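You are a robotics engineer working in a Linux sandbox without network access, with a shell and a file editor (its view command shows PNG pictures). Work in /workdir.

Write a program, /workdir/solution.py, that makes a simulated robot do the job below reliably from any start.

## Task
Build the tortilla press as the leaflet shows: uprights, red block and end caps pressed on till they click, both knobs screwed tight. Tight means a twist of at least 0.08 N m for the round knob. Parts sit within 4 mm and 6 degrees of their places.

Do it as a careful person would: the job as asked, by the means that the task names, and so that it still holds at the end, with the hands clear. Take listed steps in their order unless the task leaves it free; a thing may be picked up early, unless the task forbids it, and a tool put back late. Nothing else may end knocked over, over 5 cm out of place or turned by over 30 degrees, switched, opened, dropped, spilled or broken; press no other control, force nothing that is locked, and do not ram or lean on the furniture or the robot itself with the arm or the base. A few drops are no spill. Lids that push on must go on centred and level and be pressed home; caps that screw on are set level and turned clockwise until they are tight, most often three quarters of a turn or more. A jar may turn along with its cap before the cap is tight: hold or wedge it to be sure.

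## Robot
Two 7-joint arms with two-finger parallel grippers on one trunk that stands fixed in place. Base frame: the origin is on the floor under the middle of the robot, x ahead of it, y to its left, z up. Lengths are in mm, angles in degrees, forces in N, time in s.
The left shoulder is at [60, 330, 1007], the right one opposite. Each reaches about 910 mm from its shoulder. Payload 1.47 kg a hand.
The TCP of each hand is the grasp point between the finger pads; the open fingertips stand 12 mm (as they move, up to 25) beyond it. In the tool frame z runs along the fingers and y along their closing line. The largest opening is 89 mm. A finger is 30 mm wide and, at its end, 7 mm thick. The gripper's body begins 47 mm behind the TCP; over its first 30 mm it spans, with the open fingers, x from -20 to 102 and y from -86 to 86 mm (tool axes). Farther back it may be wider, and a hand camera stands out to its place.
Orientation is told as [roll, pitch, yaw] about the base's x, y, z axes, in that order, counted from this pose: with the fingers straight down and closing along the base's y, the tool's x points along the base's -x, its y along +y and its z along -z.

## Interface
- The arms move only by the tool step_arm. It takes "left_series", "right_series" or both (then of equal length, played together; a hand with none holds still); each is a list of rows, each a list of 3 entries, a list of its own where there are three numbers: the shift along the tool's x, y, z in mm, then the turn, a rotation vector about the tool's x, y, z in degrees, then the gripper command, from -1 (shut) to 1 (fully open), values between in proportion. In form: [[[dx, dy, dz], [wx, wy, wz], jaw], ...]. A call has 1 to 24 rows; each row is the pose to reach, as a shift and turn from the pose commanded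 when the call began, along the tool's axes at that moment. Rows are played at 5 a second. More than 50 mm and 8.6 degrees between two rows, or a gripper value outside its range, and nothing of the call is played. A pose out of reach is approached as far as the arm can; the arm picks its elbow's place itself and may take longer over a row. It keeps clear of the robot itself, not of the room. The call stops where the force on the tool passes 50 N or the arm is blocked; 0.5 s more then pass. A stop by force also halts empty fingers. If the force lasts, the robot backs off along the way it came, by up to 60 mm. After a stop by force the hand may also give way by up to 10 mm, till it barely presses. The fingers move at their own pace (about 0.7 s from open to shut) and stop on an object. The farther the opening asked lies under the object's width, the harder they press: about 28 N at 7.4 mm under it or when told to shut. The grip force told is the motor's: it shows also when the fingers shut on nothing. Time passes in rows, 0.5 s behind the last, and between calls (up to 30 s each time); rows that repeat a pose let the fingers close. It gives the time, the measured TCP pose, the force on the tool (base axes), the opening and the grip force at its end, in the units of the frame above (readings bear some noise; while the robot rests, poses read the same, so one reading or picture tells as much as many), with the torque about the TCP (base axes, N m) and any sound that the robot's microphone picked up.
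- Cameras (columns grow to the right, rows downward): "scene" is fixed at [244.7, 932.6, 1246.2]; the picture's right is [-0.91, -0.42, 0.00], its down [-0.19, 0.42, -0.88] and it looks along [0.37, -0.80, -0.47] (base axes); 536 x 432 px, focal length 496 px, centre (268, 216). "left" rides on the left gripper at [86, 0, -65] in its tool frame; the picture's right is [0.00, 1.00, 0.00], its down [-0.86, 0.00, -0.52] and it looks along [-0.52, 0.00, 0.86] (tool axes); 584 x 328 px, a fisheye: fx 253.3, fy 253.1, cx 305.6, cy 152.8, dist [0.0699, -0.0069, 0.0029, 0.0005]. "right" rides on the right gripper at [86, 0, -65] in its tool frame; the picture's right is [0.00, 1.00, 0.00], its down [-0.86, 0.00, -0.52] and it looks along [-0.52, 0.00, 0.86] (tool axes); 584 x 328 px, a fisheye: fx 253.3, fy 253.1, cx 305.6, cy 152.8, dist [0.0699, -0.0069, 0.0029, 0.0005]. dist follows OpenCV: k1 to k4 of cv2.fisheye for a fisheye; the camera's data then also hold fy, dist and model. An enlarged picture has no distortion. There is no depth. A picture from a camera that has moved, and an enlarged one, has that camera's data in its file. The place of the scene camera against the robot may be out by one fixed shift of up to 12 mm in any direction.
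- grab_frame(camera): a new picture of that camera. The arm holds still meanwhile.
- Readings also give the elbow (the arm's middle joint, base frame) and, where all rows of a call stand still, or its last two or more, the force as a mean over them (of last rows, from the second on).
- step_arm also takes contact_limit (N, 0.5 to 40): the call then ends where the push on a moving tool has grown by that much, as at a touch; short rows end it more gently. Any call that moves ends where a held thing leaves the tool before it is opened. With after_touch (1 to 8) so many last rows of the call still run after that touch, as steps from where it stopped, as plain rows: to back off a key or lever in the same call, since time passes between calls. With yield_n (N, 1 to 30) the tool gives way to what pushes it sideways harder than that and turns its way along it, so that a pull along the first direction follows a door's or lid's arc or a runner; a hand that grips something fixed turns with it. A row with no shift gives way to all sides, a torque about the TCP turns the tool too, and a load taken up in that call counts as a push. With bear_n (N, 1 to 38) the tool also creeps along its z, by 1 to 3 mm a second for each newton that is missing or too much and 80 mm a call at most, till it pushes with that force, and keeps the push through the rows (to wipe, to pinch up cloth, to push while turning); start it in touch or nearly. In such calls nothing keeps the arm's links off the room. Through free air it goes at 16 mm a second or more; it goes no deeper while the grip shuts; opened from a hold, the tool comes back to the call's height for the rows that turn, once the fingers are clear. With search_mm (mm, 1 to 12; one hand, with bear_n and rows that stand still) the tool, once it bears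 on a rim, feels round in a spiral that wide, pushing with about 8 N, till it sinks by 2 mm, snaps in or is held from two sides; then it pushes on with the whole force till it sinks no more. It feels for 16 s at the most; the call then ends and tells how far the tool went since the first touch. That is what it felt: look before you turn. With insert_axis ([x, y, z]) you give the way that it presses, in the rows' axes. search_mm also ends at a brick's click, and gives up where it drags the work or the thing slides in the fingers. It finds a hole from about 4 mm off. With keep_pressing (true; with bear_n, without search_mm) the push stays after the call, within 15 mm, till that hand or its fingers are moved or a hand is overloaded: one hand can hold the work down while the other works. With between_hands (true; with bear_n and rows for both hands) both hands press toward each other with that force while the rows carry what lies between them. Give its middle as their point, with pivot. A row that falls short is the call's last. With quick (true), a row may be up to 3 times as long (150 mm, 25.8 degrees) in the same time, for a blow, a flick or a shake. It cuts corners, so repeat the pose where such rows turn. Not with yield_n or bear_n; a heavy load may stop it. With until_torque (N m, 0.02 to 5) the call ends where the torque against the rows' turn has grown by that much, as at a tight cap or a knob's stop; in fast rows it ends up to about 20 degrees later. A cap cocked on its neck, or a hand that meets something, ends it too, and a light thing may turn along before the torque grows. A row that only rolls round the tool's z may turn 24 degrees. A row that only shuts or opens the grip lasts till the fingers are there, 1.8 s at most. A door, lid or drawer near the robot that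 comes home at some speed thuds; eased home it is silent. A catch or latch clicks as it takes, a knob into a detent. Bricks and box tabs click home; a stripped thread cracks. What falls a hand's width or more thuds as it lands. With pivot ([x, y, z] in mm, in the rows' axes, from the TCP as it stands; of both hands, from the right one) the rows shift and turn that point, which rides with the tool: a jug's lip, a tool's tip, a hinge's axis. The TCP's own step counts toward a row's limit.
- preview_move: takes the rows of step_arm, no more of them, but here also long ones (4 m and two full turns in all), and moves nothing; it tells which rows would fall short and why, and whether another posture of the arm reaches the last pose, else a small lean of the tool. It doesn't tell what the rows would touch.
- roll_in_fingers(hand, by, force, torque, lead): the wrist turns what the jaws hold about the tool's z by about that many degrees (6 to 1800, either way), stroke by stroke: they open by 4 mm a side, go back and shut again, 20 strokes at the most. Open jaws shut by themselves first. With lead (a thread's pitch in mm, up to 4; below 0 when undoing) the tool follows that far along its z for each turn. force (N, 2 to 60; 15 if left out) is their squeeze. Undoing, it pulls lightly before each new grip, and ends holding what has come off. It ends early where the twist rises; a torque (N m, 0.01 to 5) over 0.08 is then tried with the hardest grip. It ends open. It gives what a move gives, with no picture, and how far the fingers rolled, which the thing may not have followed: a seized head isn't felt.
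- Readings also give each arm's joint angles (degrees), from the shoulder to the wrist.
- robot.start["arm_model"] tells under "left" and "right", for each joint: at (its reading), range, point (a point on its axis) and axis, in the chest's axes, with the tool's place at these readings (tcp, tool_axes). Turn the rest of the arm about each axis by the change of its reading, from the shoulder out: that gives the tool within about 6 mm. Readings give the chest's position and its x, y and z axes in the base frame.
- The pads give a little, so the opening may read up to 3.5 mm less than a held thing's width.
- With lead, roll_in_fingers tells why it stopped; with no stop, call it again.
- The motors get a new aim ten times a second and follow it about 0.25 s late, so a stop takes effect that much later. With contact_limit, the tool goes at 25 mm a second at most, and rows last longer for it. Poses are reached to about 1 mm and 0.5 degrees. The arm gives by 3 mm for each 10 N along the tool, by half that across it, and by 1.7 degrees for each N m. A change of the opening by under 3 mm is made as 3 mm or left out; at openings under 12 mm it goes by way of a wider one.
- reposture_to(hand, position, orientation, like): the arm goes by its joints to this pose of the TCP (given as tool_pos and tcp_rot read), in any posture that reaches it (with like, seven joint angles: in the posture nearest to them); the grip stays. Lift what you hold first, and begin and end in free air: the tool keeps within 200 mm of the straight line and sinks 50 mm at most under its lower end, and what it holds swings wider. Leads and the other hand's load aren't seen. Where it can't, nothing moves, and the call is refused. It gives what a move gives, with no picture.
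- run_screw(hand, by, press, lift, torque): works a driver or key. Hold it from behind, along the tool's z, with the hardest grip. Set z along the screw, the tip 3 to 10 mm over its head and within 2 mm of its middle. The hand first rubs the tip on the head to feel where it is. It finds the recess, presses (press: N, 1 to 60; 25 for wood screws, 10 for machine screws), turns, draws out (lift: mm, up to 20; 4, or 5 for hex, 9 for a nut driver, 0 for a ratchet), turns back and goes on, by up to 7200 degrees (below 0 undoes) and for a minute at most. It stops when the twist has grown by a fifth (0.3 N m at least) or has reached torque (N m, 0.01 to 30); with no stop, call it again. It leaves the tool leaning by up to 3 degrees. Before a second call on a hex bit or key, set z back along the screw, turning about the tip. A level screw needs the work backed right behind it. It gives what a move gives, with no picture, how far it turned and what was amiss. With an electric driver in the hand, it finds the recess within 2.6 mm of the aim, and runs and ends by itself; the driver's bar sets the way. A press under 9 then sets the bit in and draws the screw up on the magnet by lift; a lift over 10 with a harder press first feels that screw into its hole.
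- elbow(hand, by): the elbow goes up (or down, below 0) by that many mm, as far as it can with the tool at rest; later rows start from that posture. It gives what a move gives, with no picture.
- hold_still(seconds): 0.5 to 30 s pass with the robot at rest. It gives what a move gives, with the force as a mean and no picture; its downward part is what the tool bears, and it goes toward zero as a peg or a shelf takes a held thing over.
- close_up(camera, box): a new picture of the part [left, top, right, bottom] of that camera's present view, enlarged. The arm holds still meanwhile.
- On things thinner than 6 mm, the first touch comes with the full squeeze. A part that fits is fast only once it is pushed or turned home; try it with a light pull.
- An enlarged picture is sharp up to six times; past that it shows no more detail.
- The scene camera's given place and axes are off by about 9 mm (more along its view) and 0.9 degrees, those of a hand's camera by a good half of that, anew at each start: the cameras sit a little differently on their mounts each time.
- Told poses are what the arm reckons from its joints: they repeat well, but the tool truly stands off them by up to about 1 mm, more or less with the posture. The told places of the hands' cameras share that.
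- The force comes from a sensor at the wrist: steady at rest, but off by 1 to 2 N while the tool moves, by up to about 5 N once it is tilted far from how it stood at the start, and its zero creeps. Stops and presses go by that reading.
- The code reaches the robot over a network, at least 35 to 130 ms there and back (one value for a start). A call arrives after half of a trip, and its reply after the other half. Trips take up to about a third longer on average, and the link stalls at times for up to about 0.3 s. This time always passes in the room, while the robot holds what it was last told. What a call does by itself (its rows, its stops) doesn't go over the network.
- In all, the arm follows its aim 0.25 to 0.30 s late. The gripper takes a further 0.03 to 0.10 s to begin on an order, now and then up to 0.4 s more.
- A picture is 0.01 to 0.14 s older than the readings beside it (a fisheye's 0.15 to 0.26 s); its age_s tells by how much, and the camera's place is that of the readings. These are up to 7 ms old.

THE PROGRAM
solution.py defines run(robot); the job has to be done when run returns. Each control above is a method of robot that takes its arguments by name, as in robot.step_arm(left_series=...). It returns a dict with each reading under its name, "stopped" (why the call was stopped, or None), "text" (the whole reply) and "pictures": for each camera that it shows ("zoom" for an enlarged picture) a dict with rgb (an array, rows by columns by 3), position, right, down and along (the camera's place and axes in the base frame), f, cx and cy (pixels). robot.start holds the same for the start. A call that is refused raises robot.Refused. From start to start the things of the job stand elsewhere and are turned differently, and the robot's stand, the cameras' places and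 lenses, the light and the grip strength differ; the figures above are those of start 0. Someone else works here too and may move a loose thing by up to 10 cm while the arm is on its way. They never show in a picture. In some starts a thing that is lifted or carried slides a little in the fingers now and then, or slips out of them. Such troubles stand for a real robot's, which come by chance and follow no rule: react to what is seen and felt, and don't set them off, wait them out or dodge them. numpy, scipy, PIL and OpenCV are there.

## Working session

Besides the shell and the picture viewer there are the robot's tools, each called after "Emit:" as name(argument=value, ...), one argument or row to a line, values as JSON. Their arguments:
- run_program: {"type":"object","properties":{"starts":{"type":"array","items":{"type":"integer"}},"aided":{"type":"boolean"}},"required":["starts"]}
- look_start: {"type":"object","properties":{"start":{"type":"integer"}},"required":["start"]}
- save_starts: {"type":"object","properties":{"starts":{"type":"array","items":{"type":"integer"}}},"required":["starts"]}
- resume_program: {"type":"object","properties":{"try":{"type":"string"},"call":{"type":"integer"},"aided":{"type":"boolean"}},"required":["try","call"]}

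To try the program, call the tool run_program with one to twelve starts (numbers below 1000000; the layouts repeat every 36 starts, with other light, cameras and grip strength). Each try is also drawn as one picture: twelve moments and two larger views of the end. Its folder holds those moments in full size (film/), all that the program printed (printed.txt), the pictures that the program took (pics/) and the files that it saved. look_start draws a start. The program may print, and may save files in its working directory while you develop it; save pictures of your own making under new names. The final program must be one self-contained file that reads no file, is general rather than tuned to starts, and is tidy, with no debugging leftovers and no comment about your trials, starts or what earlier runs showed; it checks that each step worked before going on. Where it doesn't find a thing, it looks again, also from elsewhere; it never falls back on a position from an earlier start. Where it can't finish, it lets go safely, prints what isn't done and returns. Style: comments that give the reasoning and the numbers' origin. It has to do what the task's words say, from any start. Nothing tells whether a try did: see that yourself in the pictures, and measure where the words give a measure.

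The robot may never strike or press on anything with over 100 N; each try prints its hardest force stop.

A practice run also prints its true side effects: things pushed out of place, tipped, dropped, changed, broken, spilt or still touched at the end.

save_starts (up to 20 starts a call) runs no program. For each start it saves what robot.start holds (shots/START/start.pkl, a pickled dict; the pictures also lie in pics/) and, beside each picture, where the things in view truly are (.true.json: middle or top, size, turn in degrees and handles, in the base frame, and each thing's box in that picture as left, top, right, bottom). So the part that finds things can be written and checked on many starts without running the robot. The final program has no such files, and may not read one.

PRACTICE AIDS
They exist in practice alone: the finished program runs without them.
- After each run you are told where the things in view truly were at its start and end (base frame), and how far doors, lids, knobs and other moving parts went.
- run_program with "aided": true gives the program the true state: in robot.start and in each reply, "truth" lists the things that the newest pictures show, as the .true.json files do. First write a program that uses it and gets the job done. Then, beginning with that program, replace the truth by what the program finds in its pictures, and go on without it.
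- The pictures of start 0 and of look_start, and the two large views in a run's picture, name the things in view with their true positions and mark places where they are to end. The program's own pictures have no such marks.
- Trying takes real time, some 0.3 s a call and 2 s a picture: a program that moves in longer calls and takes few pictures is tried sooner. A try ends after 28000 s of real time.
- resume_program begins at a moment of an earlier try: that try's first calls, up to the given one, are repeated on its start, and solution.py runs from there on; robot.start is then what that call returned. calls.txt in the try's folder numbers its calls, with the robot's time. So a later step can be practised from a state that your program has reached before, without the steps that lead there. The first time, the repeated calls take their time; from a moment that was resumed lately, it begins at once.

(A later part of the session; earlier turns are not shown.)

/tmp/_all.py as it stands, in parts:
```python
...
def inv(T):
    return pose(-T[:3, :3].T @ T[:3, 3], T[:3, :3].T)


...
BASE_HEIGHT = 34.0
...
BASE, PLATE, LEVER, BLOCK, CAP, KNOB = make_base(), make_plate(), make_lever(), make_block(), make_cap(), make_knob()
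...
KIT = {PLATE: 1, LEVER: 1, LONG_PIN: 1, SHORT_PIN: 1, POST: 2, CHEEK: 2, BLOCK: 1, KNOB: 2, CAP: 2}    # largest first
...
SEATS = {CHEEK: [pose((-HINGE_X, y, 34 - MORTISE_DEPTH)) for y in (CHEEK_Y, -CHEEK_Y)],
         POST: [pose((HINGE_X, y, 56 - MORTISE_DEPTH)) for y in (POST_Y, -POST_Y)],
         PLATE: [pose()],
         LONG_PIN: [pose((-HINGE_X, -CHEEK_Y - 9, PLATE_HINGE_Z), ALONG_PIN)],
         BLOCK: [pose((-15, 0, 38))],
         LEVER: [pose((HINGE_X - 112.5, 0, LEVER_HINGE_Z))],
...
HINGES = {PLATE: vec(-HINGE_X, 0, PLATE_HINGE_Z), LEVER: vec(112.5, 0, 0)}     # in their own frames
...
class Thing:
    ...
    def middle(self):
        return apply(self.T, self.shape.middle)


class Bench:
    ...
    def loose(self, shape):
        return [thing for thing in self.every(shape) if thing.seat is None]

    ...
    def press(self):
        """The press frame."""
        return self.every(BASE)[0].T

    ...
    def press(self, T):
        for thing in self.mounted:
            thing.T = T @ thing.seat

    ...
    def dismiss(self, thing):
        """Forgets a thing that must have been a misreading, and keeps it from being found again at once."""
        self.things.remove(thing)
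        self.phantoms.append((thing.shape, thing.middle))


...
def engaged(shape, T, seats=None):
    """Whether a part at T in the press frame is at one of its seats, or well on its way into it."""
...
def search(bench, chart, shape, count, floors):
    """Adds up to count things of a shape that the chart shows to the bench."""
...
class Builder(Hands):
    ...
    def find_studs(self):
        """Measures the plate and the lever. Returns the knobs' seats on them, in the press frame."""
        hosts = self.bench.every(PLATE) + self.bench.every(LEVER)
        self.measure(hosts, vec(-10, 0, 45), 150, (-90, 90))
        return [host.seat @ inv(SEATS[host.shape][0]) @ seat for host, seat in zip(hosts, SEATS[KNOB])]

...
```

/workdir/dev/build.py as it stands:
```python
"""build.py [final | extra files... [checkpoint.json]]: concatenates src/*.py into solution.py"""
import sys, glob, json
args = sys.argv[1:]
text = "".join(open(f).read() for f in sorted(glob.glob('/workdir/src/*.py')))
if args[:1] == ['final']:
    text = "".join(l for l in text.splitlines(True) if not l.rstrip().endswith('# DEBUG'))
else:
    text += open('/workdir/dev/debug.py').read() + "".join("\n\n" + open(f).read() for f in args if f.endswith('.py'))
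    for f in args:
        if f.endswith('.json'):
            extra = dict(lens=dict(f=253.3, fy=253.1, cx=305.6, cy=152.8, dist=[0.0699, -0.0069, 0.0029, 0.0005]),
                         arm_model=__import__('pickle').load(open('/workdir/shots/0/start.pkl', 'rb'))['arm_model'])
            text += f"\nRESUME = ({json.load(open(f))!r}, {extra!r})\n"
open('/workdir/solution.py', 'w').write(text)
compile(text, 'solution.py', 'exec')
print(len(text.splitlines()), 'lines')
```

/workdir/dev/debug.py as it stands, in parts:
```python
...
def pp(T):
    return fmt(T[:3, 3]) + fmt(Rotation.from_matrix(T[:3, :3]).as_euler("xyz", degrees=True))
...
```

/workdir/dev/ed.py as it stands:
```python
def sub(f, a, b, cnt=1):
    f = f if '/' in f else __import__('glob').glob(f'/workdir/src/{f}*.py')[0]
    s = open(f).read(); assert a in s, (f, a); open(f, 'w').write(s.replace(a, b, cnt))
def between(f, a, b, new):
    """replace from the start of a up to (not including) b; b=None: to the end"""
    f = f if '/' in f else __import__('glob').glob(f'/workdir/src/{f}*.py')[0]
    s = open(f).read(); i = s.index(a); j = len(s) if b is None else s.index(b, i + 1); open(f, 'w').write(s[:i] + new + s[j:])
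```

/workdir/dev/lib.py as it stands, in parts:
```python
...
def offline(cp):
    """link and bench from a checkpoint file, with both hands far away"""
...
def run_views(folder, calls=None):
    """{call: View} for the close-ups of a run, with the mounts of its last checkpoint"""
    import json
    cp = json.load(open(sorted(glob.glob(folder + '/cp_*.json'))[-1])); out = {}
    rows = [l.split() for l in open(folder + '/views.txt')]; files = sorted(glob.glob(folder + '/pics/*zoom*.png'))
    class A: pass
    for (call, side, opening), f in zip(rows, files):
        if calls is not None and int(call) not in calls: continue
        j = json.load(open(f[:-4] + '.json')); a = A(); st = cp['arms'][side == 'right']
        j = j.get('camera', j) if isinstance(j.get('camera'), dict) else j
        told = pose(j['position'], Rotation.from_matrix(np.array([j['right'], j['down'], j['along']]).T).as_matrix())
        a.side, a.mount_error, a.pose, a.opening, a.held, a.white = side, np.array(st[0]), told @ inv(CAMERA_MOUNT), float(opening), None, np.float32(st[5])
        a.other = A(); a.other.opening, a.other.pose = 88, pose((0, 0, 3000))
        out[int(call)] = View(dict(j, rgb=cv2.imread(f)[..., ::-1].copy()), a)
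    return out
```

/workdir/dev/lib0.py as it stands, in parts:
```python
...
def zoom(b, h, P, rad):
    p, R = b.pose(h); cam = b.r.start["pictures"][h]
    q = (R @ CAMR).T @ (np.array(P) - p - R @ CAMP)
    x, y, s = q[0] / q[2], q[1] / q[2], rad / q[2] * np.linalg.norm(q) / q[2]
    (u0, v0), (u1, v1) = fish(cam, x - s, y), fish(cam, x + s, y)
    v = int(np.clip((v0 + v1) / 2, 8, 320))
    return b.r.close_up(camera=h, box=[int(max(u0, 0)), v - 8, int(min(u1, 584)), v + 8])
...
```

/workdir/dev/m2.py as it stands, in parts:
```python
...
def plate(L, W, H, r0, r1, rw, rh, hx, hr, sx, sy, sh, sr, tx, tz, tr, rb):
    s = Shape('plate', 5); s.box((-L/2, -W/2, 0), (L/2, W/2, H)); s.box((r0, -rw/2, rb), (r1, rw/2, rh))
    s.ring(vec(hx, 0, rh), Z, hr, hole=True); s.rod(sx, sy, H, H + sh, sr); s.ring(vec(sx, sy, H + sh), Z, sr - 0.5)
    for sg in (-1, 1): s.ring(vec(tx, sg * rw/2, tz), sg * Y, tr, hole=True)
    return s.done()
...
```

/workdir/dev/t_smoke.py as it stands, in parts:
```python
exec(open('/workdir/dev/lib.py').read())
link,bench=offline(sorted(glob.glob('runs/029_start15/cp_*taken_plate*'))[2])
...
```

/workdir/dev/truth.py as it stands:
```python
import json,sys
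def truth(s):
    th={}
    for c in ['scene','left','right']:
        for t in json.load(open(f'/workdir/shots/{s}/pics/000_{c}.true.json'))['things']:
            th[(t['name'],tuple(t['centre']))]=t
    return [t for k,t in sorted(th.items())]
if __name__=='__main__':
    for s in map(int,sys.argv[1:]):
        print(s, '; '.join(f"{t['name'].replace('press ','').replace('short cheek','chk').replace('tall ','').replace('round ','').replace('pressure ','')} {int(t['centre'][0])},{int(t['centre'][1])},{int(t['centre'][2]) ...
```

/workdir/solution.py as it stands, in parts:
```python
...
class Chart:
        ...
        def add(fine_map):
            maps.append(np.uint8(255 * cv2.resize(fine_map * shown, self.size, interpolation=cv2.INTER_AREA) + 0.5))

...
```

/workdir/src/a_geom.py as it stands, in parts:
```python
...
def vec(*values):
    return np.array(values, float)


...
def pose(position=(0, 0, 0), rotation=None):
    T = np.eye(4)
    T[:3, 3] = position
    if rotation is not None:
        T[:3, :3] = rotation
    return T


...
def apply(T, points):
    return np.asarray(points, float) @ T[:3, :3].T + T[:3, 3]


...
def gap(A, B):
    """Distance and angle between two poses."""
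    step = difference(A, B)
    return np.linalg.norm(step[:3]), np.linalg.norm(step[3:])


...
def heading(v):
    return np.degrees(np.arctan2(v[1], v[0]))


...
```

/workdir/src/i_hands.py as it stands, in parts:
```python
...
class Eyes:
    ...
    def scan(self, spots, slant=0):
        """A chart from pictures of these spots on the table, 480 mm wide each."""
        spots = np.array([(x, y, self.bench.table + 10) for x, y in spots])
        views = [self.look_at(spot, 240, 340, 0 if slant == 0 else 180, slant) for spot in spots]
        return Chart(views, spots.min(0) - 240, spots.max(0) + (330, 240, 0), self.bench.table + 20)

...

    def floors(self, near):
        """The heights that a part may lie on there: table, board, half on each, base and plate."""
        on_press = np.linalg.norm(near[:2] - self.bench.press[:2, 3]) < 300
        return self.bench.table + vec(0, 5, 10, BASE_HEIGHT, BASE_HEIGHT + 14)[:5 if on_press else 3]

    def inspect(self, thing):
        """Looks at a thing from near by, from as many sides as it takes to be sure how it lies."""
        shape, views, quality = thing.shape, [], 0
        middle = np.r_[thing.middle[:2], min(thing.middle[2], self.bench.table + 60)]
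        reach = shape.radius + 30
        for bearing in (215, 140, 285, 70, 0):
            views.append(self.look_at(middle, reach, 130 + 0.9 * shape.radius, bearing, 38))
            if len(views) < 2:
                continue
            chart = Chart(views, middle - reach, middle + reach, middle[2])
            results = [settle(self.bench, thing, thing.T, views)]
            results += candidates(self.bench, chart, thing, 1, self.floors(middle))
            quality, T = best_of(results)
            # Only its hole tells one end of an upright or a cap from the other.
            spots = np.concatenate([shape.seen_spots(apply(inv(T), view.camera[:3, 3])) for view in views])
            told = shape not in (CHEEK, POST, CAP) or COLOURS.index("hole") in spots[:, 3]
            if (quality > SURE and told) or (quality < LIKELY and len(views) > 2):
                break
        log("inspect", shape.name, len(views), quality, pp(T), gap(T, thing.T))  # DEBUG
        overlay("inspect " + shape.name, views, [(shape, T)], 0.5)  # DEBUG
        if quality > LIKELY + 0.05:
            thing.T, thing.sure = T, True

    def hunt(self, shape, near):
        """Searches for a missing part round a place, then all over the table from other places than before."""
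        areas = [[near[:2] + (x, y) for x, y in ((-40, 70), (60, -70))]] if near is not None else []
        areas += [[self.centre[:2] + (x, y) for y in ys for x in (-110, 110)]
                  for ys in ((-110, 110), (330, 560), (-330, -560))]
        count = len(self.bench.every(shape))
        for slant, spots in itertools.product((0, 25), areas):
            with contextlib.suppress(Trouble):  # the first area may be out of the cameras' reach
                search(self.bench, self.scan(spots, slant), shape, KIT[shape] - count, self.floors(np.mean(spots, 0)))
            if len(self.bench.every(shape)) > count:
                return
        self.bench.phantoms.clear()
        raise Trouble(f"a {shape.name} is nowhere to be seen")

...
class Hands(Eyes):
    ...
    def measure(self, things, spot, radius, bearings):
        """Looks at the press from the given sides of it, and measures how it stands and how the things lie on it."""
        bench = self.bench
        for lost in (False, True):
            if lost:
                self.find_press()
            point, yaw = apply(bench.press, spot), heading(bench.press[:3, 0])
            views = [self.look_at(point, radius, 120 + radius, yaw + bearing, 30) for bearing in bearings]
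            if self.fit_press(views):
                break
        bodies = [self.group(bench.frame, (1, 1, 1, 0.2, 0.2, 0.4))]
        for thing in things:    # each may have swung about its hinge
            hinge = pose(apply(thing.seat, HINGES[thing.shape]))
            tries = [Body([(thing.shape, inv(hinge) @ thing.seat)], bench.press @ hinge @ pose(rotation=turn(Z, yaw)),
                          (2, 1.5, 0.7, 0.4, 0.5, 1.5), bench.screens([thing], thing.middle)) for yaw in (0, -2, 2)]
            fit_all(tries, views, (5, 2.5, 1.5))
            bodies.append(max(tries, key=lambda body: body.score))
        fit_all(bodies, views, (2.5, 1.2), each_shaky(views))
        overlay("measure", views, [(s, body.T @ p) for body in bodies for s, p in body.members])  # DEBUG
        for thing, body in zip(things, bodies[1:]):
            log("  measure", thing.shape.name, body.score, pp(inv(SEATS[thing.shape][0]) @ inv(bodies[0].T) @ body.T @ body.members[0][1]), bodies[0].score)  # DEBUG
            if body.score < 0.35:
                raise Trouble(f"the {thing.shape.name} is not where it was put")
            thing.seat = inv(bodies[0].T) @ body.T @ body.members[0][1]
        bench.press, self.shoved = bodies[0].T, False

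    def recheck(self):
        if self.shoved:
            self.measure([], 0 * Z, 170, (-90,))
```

```bash
cd /workdir; cp -r src dev/src_042; cat > /tmp/e1.py <<'E'
import sys; sys.path.insert(0,'/workdir/dev')
from ed import sub, between
sub('i','''    def floors(self, near):
        """The heights that a part may lie on there: table, board, half on each, base and plate."""
        on_press = np.linalg.norm(near[:2] - self.bench.press[:2, 3]) < 300
        return self.bench.table + vec(0, 5, 10, BASE_HEIGHT, BASE_HEIGHT + 14)[:5 if on_press else 3]
''','''    def floors(self, shape, near):
        """The heights that a part may lie on there: table, board, half on each; base, plate and its own seats."""
        bench = self.bench
        heights = bench.table + vec(0, 5, 10)
        if np.linalg.norm(near[:2] - bench.press[:2, 3]) < 300:
            seats = [apply(seat, shape.corners)[:, 2].min() for seat in SEATS[shape]]
            heights = np.r_[heights, bench.press[2, 3] + np.unique(np.round([0, 14, *seats]))]
        return heights
''')
sub('i','''        middle = np.r_[thing.middle[:2], min(thing.middle[2], self.bench.table + 60)]
        reach = shape.radius + 30
''','''        middle, reach = thing.middle, shape.radius + 30
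        # What has left the fingers in the air has fallen, but near its seat it may hang on.
        if all(gap(self.bench.press @ seat, thing.T)[0] > reach for seat in SEATS[shape]):
            middle[2] = min(middle[2], self.bench.table + 60)
''')
sub('i','self.floors(middle))','self.floors(shape, middle))')
sub('i','''                search(self.bench, self.scan(spots, slant), shape, KIT[shape] - count, self.floors(np.mean(spots, 0)))
''','''                floors = self.floors(shape, np.mean(spots, 0))
                search(self.bench, self.scan(spots, slant), shape, KIT[shape] - count, floors)
''')
sub('i','''        for thing in things:    # each may have swung about its hinge
            hinge = pose(apply(thing.seat, HINGES[thing.shape]))
''','''        for thing in things:    # each may have stayed, or swung about its hinge to anywhere within its play
            hinge = pose(apply(thing.seat, HINGES[thing.shape]))
            yaws = [0, *(vec(-4, -2, 0, 2, 4) - heading(thing.seat[:3, 0]))]
''')
sub('i','for yaw in (0, -2, 2)]','for yaw in yaws]')
E
python3 /tmp/e1.py; grep -n "def heading" -A4 src/a_geom.py; grep -n "def apply\b" -A4 src/a_geom.py; grep -n "def apply(" -A4 src/a_geom.py; grep -n "floors" src/*.py | cut -c1-150; ls runs/042_start106 | grep "cp_16"; ls runs/042_start94 | grep cp_12; awk '$1>1690 && $1<1712' runs/042_start106/views.txt; awk '$1>1285 && $1<1340' runs/042_start94/views.txt; cat dev/t_smoke.py | head -40
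```

```text
87:def heading(v):
88-    return np.degrees(np.arctan2(v[1], v[0]))
89-
90-
91-def wrap(degrees):
49:def apply(T, points):
50-    return np.asarray(points, float) @ T[:3, :3].T + T[:3, 3]
51-
52-
53-def apply_each(stack, points):
49:def apply(T, points):
50-    return np.asarray(points, float) @ T[:3, :3].T + T[:3, 3]
51-
52-
53-def apply_each(stack, points):
src/h_find.py:92:    def guesses(self, shape, up, floors, count, yaws=(0, 360), members=None):
src/h_find.py:93:        """The best few poses of a shape with a given side up, on any of the floors; alone, or with other members."""
src/h_find.py:96:        poses = [resting(shape, up, yaw, vec(0, 0, floor)) for floor in floors
src/h_find.py:196:def candidates(bench, chart, thing, count, floors, yaws=(0, 360)):
src/h_find.py:201:               for guess in chart.guesses(shape, up, floors, count + 2, yaws)]
src/h_find.py:209:def search(bench, chart, shape, count, floors):
src/h_find.py:212:    for quality, T in candidates(bench, chart, Thing(shape, None), count, floors):
src/i_hands.py:125:    def floors(self, shape, near):
src/i_hands.py:147:            results += candidates(self.bench, chart, thing, 1, self.floors(shape, middle))
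src/i_hands.py:167:                floors = self.floors(shape, np.mean(spots, 0))
src/i_hands.py:168:                search(self.bench, self.scan(spots, slant), shape, KIT[shape] - count, floors)
cp_1617_taken_knob.json
cp_1651_knob_set.json
cp_1692_the_levers_knob.json
cp_1201_taken_knob.json
cp_1232_knob_set.json
1700 left 88.9
1706 right 88.5
1711 right 88.5
1288 right 88.7
1298 left 88.7
1302 left 88.7
1307 left 88.7
1311 left 88.7
1315 left 88.7
1321 right 88.7
1329 right 88.7
1337 right 88.7
exec(open('/workdir/dev/lib.py').read())
link,bench=offline(sorted(glob.glob('runs/029_start15/cp_*taken_plate*'))[2])
L,R=link.arms
def put(arm,p,r,q,o):
    link.last=dict(link.last); link.last.update({arm.side+'_tool_pos':p,arm.side+'_tcp_rot':r,arm.side+'_joint angles':q,arm.side+'_opening':o})
    link.last[arm.side+'_elbow']=apply(arm.links(np.array(q,float))[3],arm.model['point'][3])
    if arm.held: arm.held.T=arm.pose@arm.in_hand
def call(name,**a):
    if name=='preview_move': return dict(text='ok')
    for arm in link.arms:
        rows=a.get(arm.side+'_series')
        if rows:
            T=arm.pose@pose(rows[-1][0],turn(rows[-1][1],1))
            steps=np.linalg.norm(np.diff([[0,0,0]]+[r[0] for r in rows],axis=0),axis=1)
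            print('  ',arm.side,name,steps.round().astype(int).tolist(),'jaw',round(rows[0][2],2),pp(T))
            q=arm.angles_for(T)
            put(arm,T[:3,3],Rotation.from_matrix(T[:3,:3]@DOWN).as_euler('xyz',degrees=True),q,arm.opening if arm.held else (rows[-1][2]+1)*44.4)
    return dict(stopped=None,text='')
link.call=call
b=Builder(link,bench)
for watcher in (([595.7,-4.5,1028.8],[0.1,-30,105],[18,26,5,77,29,75,89]),([471.3,27.1,936.7],[-0.2,-30.1,60.3],[29,2,11,131,28,21,136])):
    put(L,[555.4,82.2,905.1],[0.4,0,95.1],[26,20,1,102,0,59,-58],44); put(R,*watcher,88.8)
    c,r=L.swept([L.pose]); print('room',(R.distance(c)-r).min(),'up',L.passes([shifted(L.pose,125*Z)]),'down',L.passes([shifted(L.pose,-45*Z)]))
    t0=time.time(); b.go(R,pose((500,70,960),hand_rotation(0))); print(time.time()-t0)
# fingers round a post
L.held=None; bench.things=[t for t in bench.things if t.shape is not PLATE]
put(L,[360,470,1030],[0,0,150],[2,-32,-21,133,-11,77,-44],88.8)
post=bench.every(POST)[0]; T=pose(post.middle+(-25,0,40),turn(Y,-45)@DOWN); T=pose(post.middle+30*Z,turn(Z,heading(bench.press[:3,0])+90)@turn(Y,-45)@DOWN)@pose((0,0,-36))
put(R,T[:3,3],Rotation.from_matrix(T[:3,:3]@DOWN).as_euler('xyz',degrees=True),R.angles_for(T),46.5)
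R.asked_opening=0
b.go(R,pose(post.middle+110*Z,hand_rotation(0)))
```

```bash
cd /workdir; cat > /tmp/e2.py <<'E'
import sys; sys.path.insert(0,'/workdir/dev')
from ed import sub, between
sub('i','''        """The heights that a part may lie on there: table, board, half on each; base, plate and its own seats."""
        bench = self.bench
        heights = bench.table + vec(0, 5, 10)
        if np.linalg.norm(near[:2] - bench.press[:2, 3]) < 300:
            seats = [apply(seat, shape.corners)[:, 2].min() for seat in SEATS[shape]]
            heights = np.r_[heights, bench.press[2, 3] + np.unique(np.round([0, 14, *seats]))]
        return heights
''','''        """The heights that a part may lie on there: table, board, half on each, base, plate, and a seat close by."""
        on_press = np.linalg.norm(near[:2] - self.bench.press[:2, 3]) < 300
        heights = list(self.bench.table + vec(0, 5, 10, BASE_HEIGHT, BASE_HEIGHT + 14)[:5 if on_press else 3])
        for seat in SEATS[shape]:
            corners = apply(self.bench.press @ seat, shape.corners)
            if np.linalg.norm((corners.mean(0) - near[0] * X - near[1] * Y)[:2]) < shape.radius + 30:
                heights.append(corners[:, 2].min())
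        return heights
''')
sub('i','(corners.mean(0) - near[0] * X - near[1] * Y)[:2]','corners.mean(0)[:2] - near[:2]')
E
python3 /tmp/e2.py
cat > /tmp/t1.py <<'E'
exec(open('/workdir/dev/lib.py').read())
os.chdir('/tmp')
F='/workdir/runs/042_start106'
link,bench=offline(F+'/cp_1692_the_levers_knob.json')
V=run_views(F,[1700,1706]); it=iter([V[1700],V[1706]])
b=Builder(link,bench); b.look_at=lambda *a,**k: next(it)
t0=time.time(); studs=b.find_studs(); print([ (s-t)[:3,3].round(1) for s,t in zip(studs,SEATS[KNOB])], time.time()-t0)
E
python3 /tmp/t1.py; grep -n "close_up" runs/042_start94/calls_log.txt | awk -F'#' '{print $2}' | awk '$1>1256 && $1<1345' | cut -c1-90
```

```text
  press [-1.4 -0.6 0.7 0.1 0.2 -0.3] 0.49 9
  measure plate 0.24 [-0.9 -8.9 1.6][0.4 0.3 -5] 0.50
1257 t=2119.3 close_up {'camera': 'left', 'box': [163, 140, 442, 156]}
1262 t=2127.7 close_up {'camera': 'left', 'box': [133, 81, 473, 97]}
1266 t=2130.4 close_up {'camera': 'left', 'box': [133, 80, 473, 96]}
1276 t=2146.8 close_up {'camera': 'right', 'box': [173, 141, 442, 157]}
1280 t=2149.1 close_up {'camera': 'right', 'box': [179, 142, 436, 158]}
1288 t=2157.1 close_up {'camera': 'right', 'box': [179, 142, 436, 158]}
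1298 t=2169.8 close_up {'camera': 'left', 'box': [198, 40, 398, 56]}
1302 t=2175.1 close_up {'camera': 'left', 'box': [198, 41, 399, 57]}
1307 t=2184.9 close_up {'camera': 'left', 'box': [209, 108, 389, 124]}
1311 t=2190.2 close_up {'camera': 'left', 'box': [133, 81, 473, 97]}
1315 t=2193.8 close_up {'camera': 'left', 'box': [133, 81, 474, 97]}
1321 t=2206.6 close_up {'camera': 'right', 'box': [229, 177, 396, 193]}
1329 t=2217.6 close_up {'camera': 'right', 'box': [219, 52, 402, 68]}
1337 t=2227.7 close_up {'camera': 'right', 'box': [225, 114, 392, 130]}
1341 t=2233.9 close_up {'camera': 'right', 'box': [129, 46, 485, 62]}Traceback (most recent call last):
  File "/tmp/t1.py", line 7, in <module>
    t0=time.time(); studs=b.find_studs(); print([ (s-t)[:3,3].round(1) for s,t in zip(studs,SEATS[KNOB])], time.time()-t0)
                          ~~~~~~~~~~~~^^
  File "/tmp/_all.py", line 2716, in find_studs
    self.measure(hosts, vec(-10, 0, 45), 150, (-90, 90))
    ~~~~~~~~~~~~^^^^^^^^^^^^^^^^^^^^^^^^^^^^^^^^^^^^^^^^
  File "/tmp/_all.py", line 2450, in measure
    raise Trouble(f"the {thing.shape.name} is not where it was put")
Trouble: the plate is not where it was put
```

```bash
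cd /workdir; wc -l runs/042_start106/views.txt; ls runs/042_start106/pics | grep -c "zoom.*png"; ls runs/042_start106/pics | sed -n '1,6p;$p'; sed -n 703,708p runs/042_start106/log.txt | cut -c1-150; awk '$1>1640 && $1<1730' runs/042_start106/views.txt | tr '\n' ';'; grep -n "close_up" runs/042_start106/calls_log.txt | wc -l
```

```text
262 runs/042_start106/views.txt
262
000_left.json
000_left.png
000_right.json
000_right.png
000_scene.json
000_scene.png
998_zoom.png
== checkpoint 1692 the levers knob t = 3062.40 MB 371 cpu 606 01:52
unwind left [32.7 34 -8.6 72.4 5 74 103.4] False
  press [0 0 -0.7 0 0.1 0.1] 0.69 1
  measure plate 0.74 [0.4 -2.5 2.2][0.1 -0.2 -1.2] 0.70
  measure lever 0.33 [0 -1.5 1.4][-2.7 0.9 2.3] 0.70
TROUBLE setting plate and lever straight the lever is not where it was put
1646 right 88.5;1647 left 29.2;1655 left 40.2;1658 left 40.2;1700 left 88.9;1706 right 88.5;1711 right 88.5;1715 right 88.5;1720 right 88.5;1725 right 88.5;1729 right 88.5;262
```

```bash
cd /workdir; sed -i "s|files = sorted(glob.glob(folder + '/pics/\*zoom\*.png'))|files = sorted(glob.glob(folder + '/pics/*zoom*.png'), key=lambda f: int(os.path.basename(f).split('_')[0]))|" dev/lib.py; python3 /tmp/t1.py
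cat > /tmp/t2.py <<'E'
exec(open('/workdir/dev/lib.py').read())
os.chdir('/tmp')
F='/workdir/runs/042_start94'
link,bench=offline(F+'/cp_1232_knob_set.json')
V=run_views(F,[1257,1262,1266,1276,1280,1288,1311,1315])
b=Builder(link,bench); b.centre=bench.press[:3,3]
it=iter([V[k] for k in (1257,1262,1266,1276)]); b.look_at=lambda *a,**k: next(it)
b.shoved=True; b.recheck()
it=iter([V[k] for k in (1280,1288)])
stud=b.find_studs()[1]; print('stud',pp(bench.press@stud))
knob,=bench.loose(KNOB); print('believed',pp(knob.T),[gap(bench.press@s,knob.T)[0] for s in SEATS[KNOB]],KNOB.radius+30, b.floors(KNOB,knob.middle))
# the hunt's own pictures round the old place
it=iter([V[1311],V[1315]]); near=knob.middle; bench.dismiss(knob)
spots=[near[:2]+(x,y) for x,y in ((-40,70),(60,-70))]
search(bench,b.scan(spots,0),KNOB,1,b.floors(KNOB,np.mean(spots,0)))
print([(pp(t.T),t.quality,engaged(KNOB,inv(bench.press)@t.T,[stud])) for t in bench.loose(KNOB)])
E
python3 /tmp/t2.py
```

```text
  press [0 0 -0.7 0 0.1 0.1] 0.69 1
  measure plate 0.74 [0.5 -2.5 2.4][0.1 -0.2 -1.2] 0.69
  measure lever 0.84 [-0.9 2 0.8][-2.3 0.2 -0.6] 0.69
[array([-0.7, -3.5,  2.4]), array([-0.8,  3.6,  1.2])] 0.5527141094207764
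  press [6.6 -9.9 0 -0.1 0 -0.3] 0.26 9
find press 0.59 [-2.4 -5.2 0.3 -0.2 0 -14.5] (0.67 0.39 0.37 0.36) (0.59 0.19 0.19 0.09 0.21)
  press [0.5 -1 -1 0.1 -0.1 0] 0.76 1
  press [-0.1 0.3 0.7 -0.1 -0.1 0] 0.70 1
  measure plate 0.70 [0.5 1 1.5][0.1 -0.2 0.5] 0.66
  measure lever 0.74 [-1.2 -4.9 0.1][-2.1 0 2.4] 0.66
stud [596 41.1 858.3][-2 0 -108.2]
believed [575.9 52.3 863.3][1.2 0.1 174.4] [np.float64(184.5964955879209), np.float64(32.67118692063024)] 51.93171219946131 [np.float64(740.5989042690526), np.float64(745.5989042690526), np.float64(750.5989042690526), np.float64(774.5989042690526), np.float64(788.5989042690526), np.float64(858.3454453449514)]
search knob ((0.77 0.77) (0.73 0.64) (0.68 0.08) (0.68 0.18) (0.61 -0.09) (0.60 -0.19) (0.60 0.19) (0.60 0.00))
[('[595.2 41.4 862.3][1.1 0 -163.1]', np.float64(0.7670913718491971), True)]
```

```bash
cd /workdir; python3 dev/build.py final; python3 dev/lint.py; diff dev/final_040.py solution.py; grep -n "DEBUG\|inject\|force_end\|log(" solution.py | head; python3 -c "import ast;ast.parse(open('solution.py').read())"; wc -l solution.py
```

```text
2779 lines
undefined []
unused defs []
unused globals []
unused attrs set()
2779 lines; lengths over 120/130/140: [0, 0, 0]
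['for shape in KIT:   # a part that is taken to lie elsewhere might be run into, o']
346a347
>     holds.append((Z, 32, [vec(0, y, 16) for y in (0, -9, 9)]))      # for when it has rolled against a wall
1184,1186c1185,1188
<             sides = (1,) if shape is KNOB else (1, -1)      # a knob's twins hold the other side already
<             for point, a, past, side in itertools.product(points, range(0, 360, 15),
<                                                           (-6, -3, 0, 3, 6.5, 12, 18), sides):
---
>             angles, sides = range(0, 360, 15), (1, -1)
>             if shape is KNOB:       # its twins hold the other angles about its axis already, and so its other side
>                 angles, sides = ([0], sides) if axis[2] else (angles, [1])
>             for point, a, past, side in itertools.product(points, angles, (-6, -3, 0, 3, 6.5, 12, 18), sides):
1189c1191,1192
<                 touching = apply(G, pad[shape.distance(apply(G, pad)) < 0] * (1, 0, 1))
---
>                 gaps = np.maximum(shape.distance(apply(G, pad)), shape.distance(apply(G, pad * (1, -1, 1))))
>                 touching = apply(G, pad[gaps < 0] * (1, 0, 1))
1197c1200,1203
<                 rows.append((G, width, area, apply(inv(G), contact), 250 / area + 4 * strain))
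---
>                 contact, cost = apply(inv(G), contact), 250 / area + 4 * strain
>                 if shape is KNOB:   # near the pads' edge, a small slide squeezes it out; end to end, it lies aslant
>                     cost += abs(contact[0]) / 8 + 3 * axis[2]
>                 rows.append((G, width, area, contact, cost))
1875,1876c1881,1882
<     def floors(self, near):
<         """The heights that a part may lie on there: table, board, half on each, base and plate."""
---
>     def floors(self, shape, near):
>         """The heights that a part may lie on there: table, board, half on each, base, plate, and a seat close by."""
1878c1884,1889
<         return self.bench.table + vec(0, 5, 10, BASE_HEIGHT, BASE_HEIGHT + 14)[:5 if on_press else 3]
---
>         heights = list(self.bench.table + vec(0, 5, 10, BASE_HEIGHT, BASE_HEIGHT + 14)[:5 if on_press else 3])
>         for seat in SEATS[shape]:
>             corners = apply(self.bench.press @ seat, shape.corners)
>             if np.linalg.norm(corners.mean(0)[:2] - near[:2]) < shape.radius + 30:
>                 heights.append(corners[:, 2].min())
>         return heights
1883,1884c1894,1897
<         middle = np.r_[thing.middle[:2], min(thing.middle[2], self.bench.table + 60)]
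<         reach = shape.radius + 30
---
>         middle, reach = thing.middle, shape.radius + 30
>         # What has left the fingers in the air has fallen, but near its seat it may hang on.
>         if all(gap(self.bench.press @ seat, thing.T)[0] > reach for seat in SEATS[shape]):
>             middle[2] = min(middle[2], self.bench.table + 60)
1891c1904
<             results += candidates(self.bench, chart, thing, 1, self.floors(middle))
---
>             results += candidates(self.bench, chart, thing, 1, self.floors(shape, middle))
1908c1921,1923
<             search(self.bench, self.scan(spots, slant), shape, KIT[shape] - count, self.floors(np.mean(spots, 0)))
---
>             with contextlib.suppress(Trouble):  # the first area may be out of the cameras' reach
>                 floors = self.floors(shape, np.mean(spots, 0))
>                 search(self.bench, self.scan(spots, slant), shape, KIT[shape] - count, floors)
2067a2083,2084
>             # One that has been left askew at the goal would be knocked off by its twin.
>             things = [thing for thing in things if gap(thing.T, goal.T)[0] < 2 * shape.radius + 15] or things
2151a2169,2178
>     @contextlib.contextmanager
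>     def watching(self, arm, hosts, tool, spot, radius):
>         """Meanwhile the other hand's camera watches, if there is a place for it. Gives whether there is."""
>         arm.busy = True
>         try:
>             yield self.watch(arm, hosts, tool, spot, radius)
>         finally:    # the hand that came last leaves first
>             park(self.bench, arm.other)
>             arm.busy = False
> 
2167,2169c2194
<         arm.busy = True
<         try:
<             watched = self.watch(arm, hosts, tool(1), spot, radius)
---
>         with self.watching(arm, hosts, tool(1), spot, radius) as watched:
2177,2179d2201
<         finally:    # the hand that came last leaves first
<             park(self.bench, arm.other)
<             arm.busy = False
2372c2394
<         for thing in things:    # each may have swung about its hinge
---
>         for thing in things:    # each may have stayed, or swung about its hinge to anywhere within its play
2373a2396
>             yaws = [0, *(vec(-4, -2, 0, 2, 4) - heading(thing.seat[:3, 0]))]
2375c2398
<                           (2, 1.5, 0.7, 0.4, 0.5, 1.5), bench.screens([thing], thing.middle)) for yaw in (0, -2, 2)]
---
>                           (2, 1.5, 0.7, 0.4, 0.5, 1.5), bench.screens([thing], thing.middle)) for yaw in yaws]
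2657,2661c2680,2691
<             with self.way_out(arm):     # the stud's first 4 to 5 mm go in freely
<                 left = self.advance(arm, tool, way, (9, 6.5, 3, -3), 3)
<                 if left > 3:
<                     left = self.feel_in(arm, tool, way)
<                 if left > 3:
---
>             with self.way_out(arm):
>                 # The stud's first 4 to 5 mm go in freely. A knob that sinks much farther has missed it.
>                 left = self.advance(arm, tool, way, (9, 6.5, 3, -4), 3)
>                 on = -2.5 < left < 3
>                 # Feeling round may turn it in the fingers, which feigns sinking. So a fresh line-up is tried first,
>                 # and the cameras have the last word.
>                 if left > 3 and self.failures and self.feel_in(arm, tool, way) < 3:
>                     spot = arm.held.T[:3, 3]
>                     with self.watching(arm, [host], arm.pose, spot, 45) as watched:
>                         frame = self.compare(arm, [host], spot, 45, arm.in_hand, watched)
>                     on = engaged(shape, inv(frame) @ arm.held.T, [stud])
>                 if not on:
2779 solution.py
```

```bash
cd /workdir; cp solution.py dev/final_043.py; python3 - <<'E'
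import random
random.seed(43)
seen={26,22}; out=[]
while len(out)<22:
    s=random.randrange(1000,999999)
    if s%36 not in seen: seen.add(s%36); out.append(s)
print([(s,s%36) for s in out])
E
```

```text
[(41424, 24), (300981, 21), (731044, 28), (800732, 20), (151924, 4), (486000, 0), (388844, 8), (705272, 32), (733365, 9), (832469, 5), (476203, 31), (628895, 11), (639570, 30), (21087, 27), (540050, 14), (605630, 2), (391463, 35), (655846, 34), (894689, 17), (930571, 7), (997907, 23), (456153, 33)]
```

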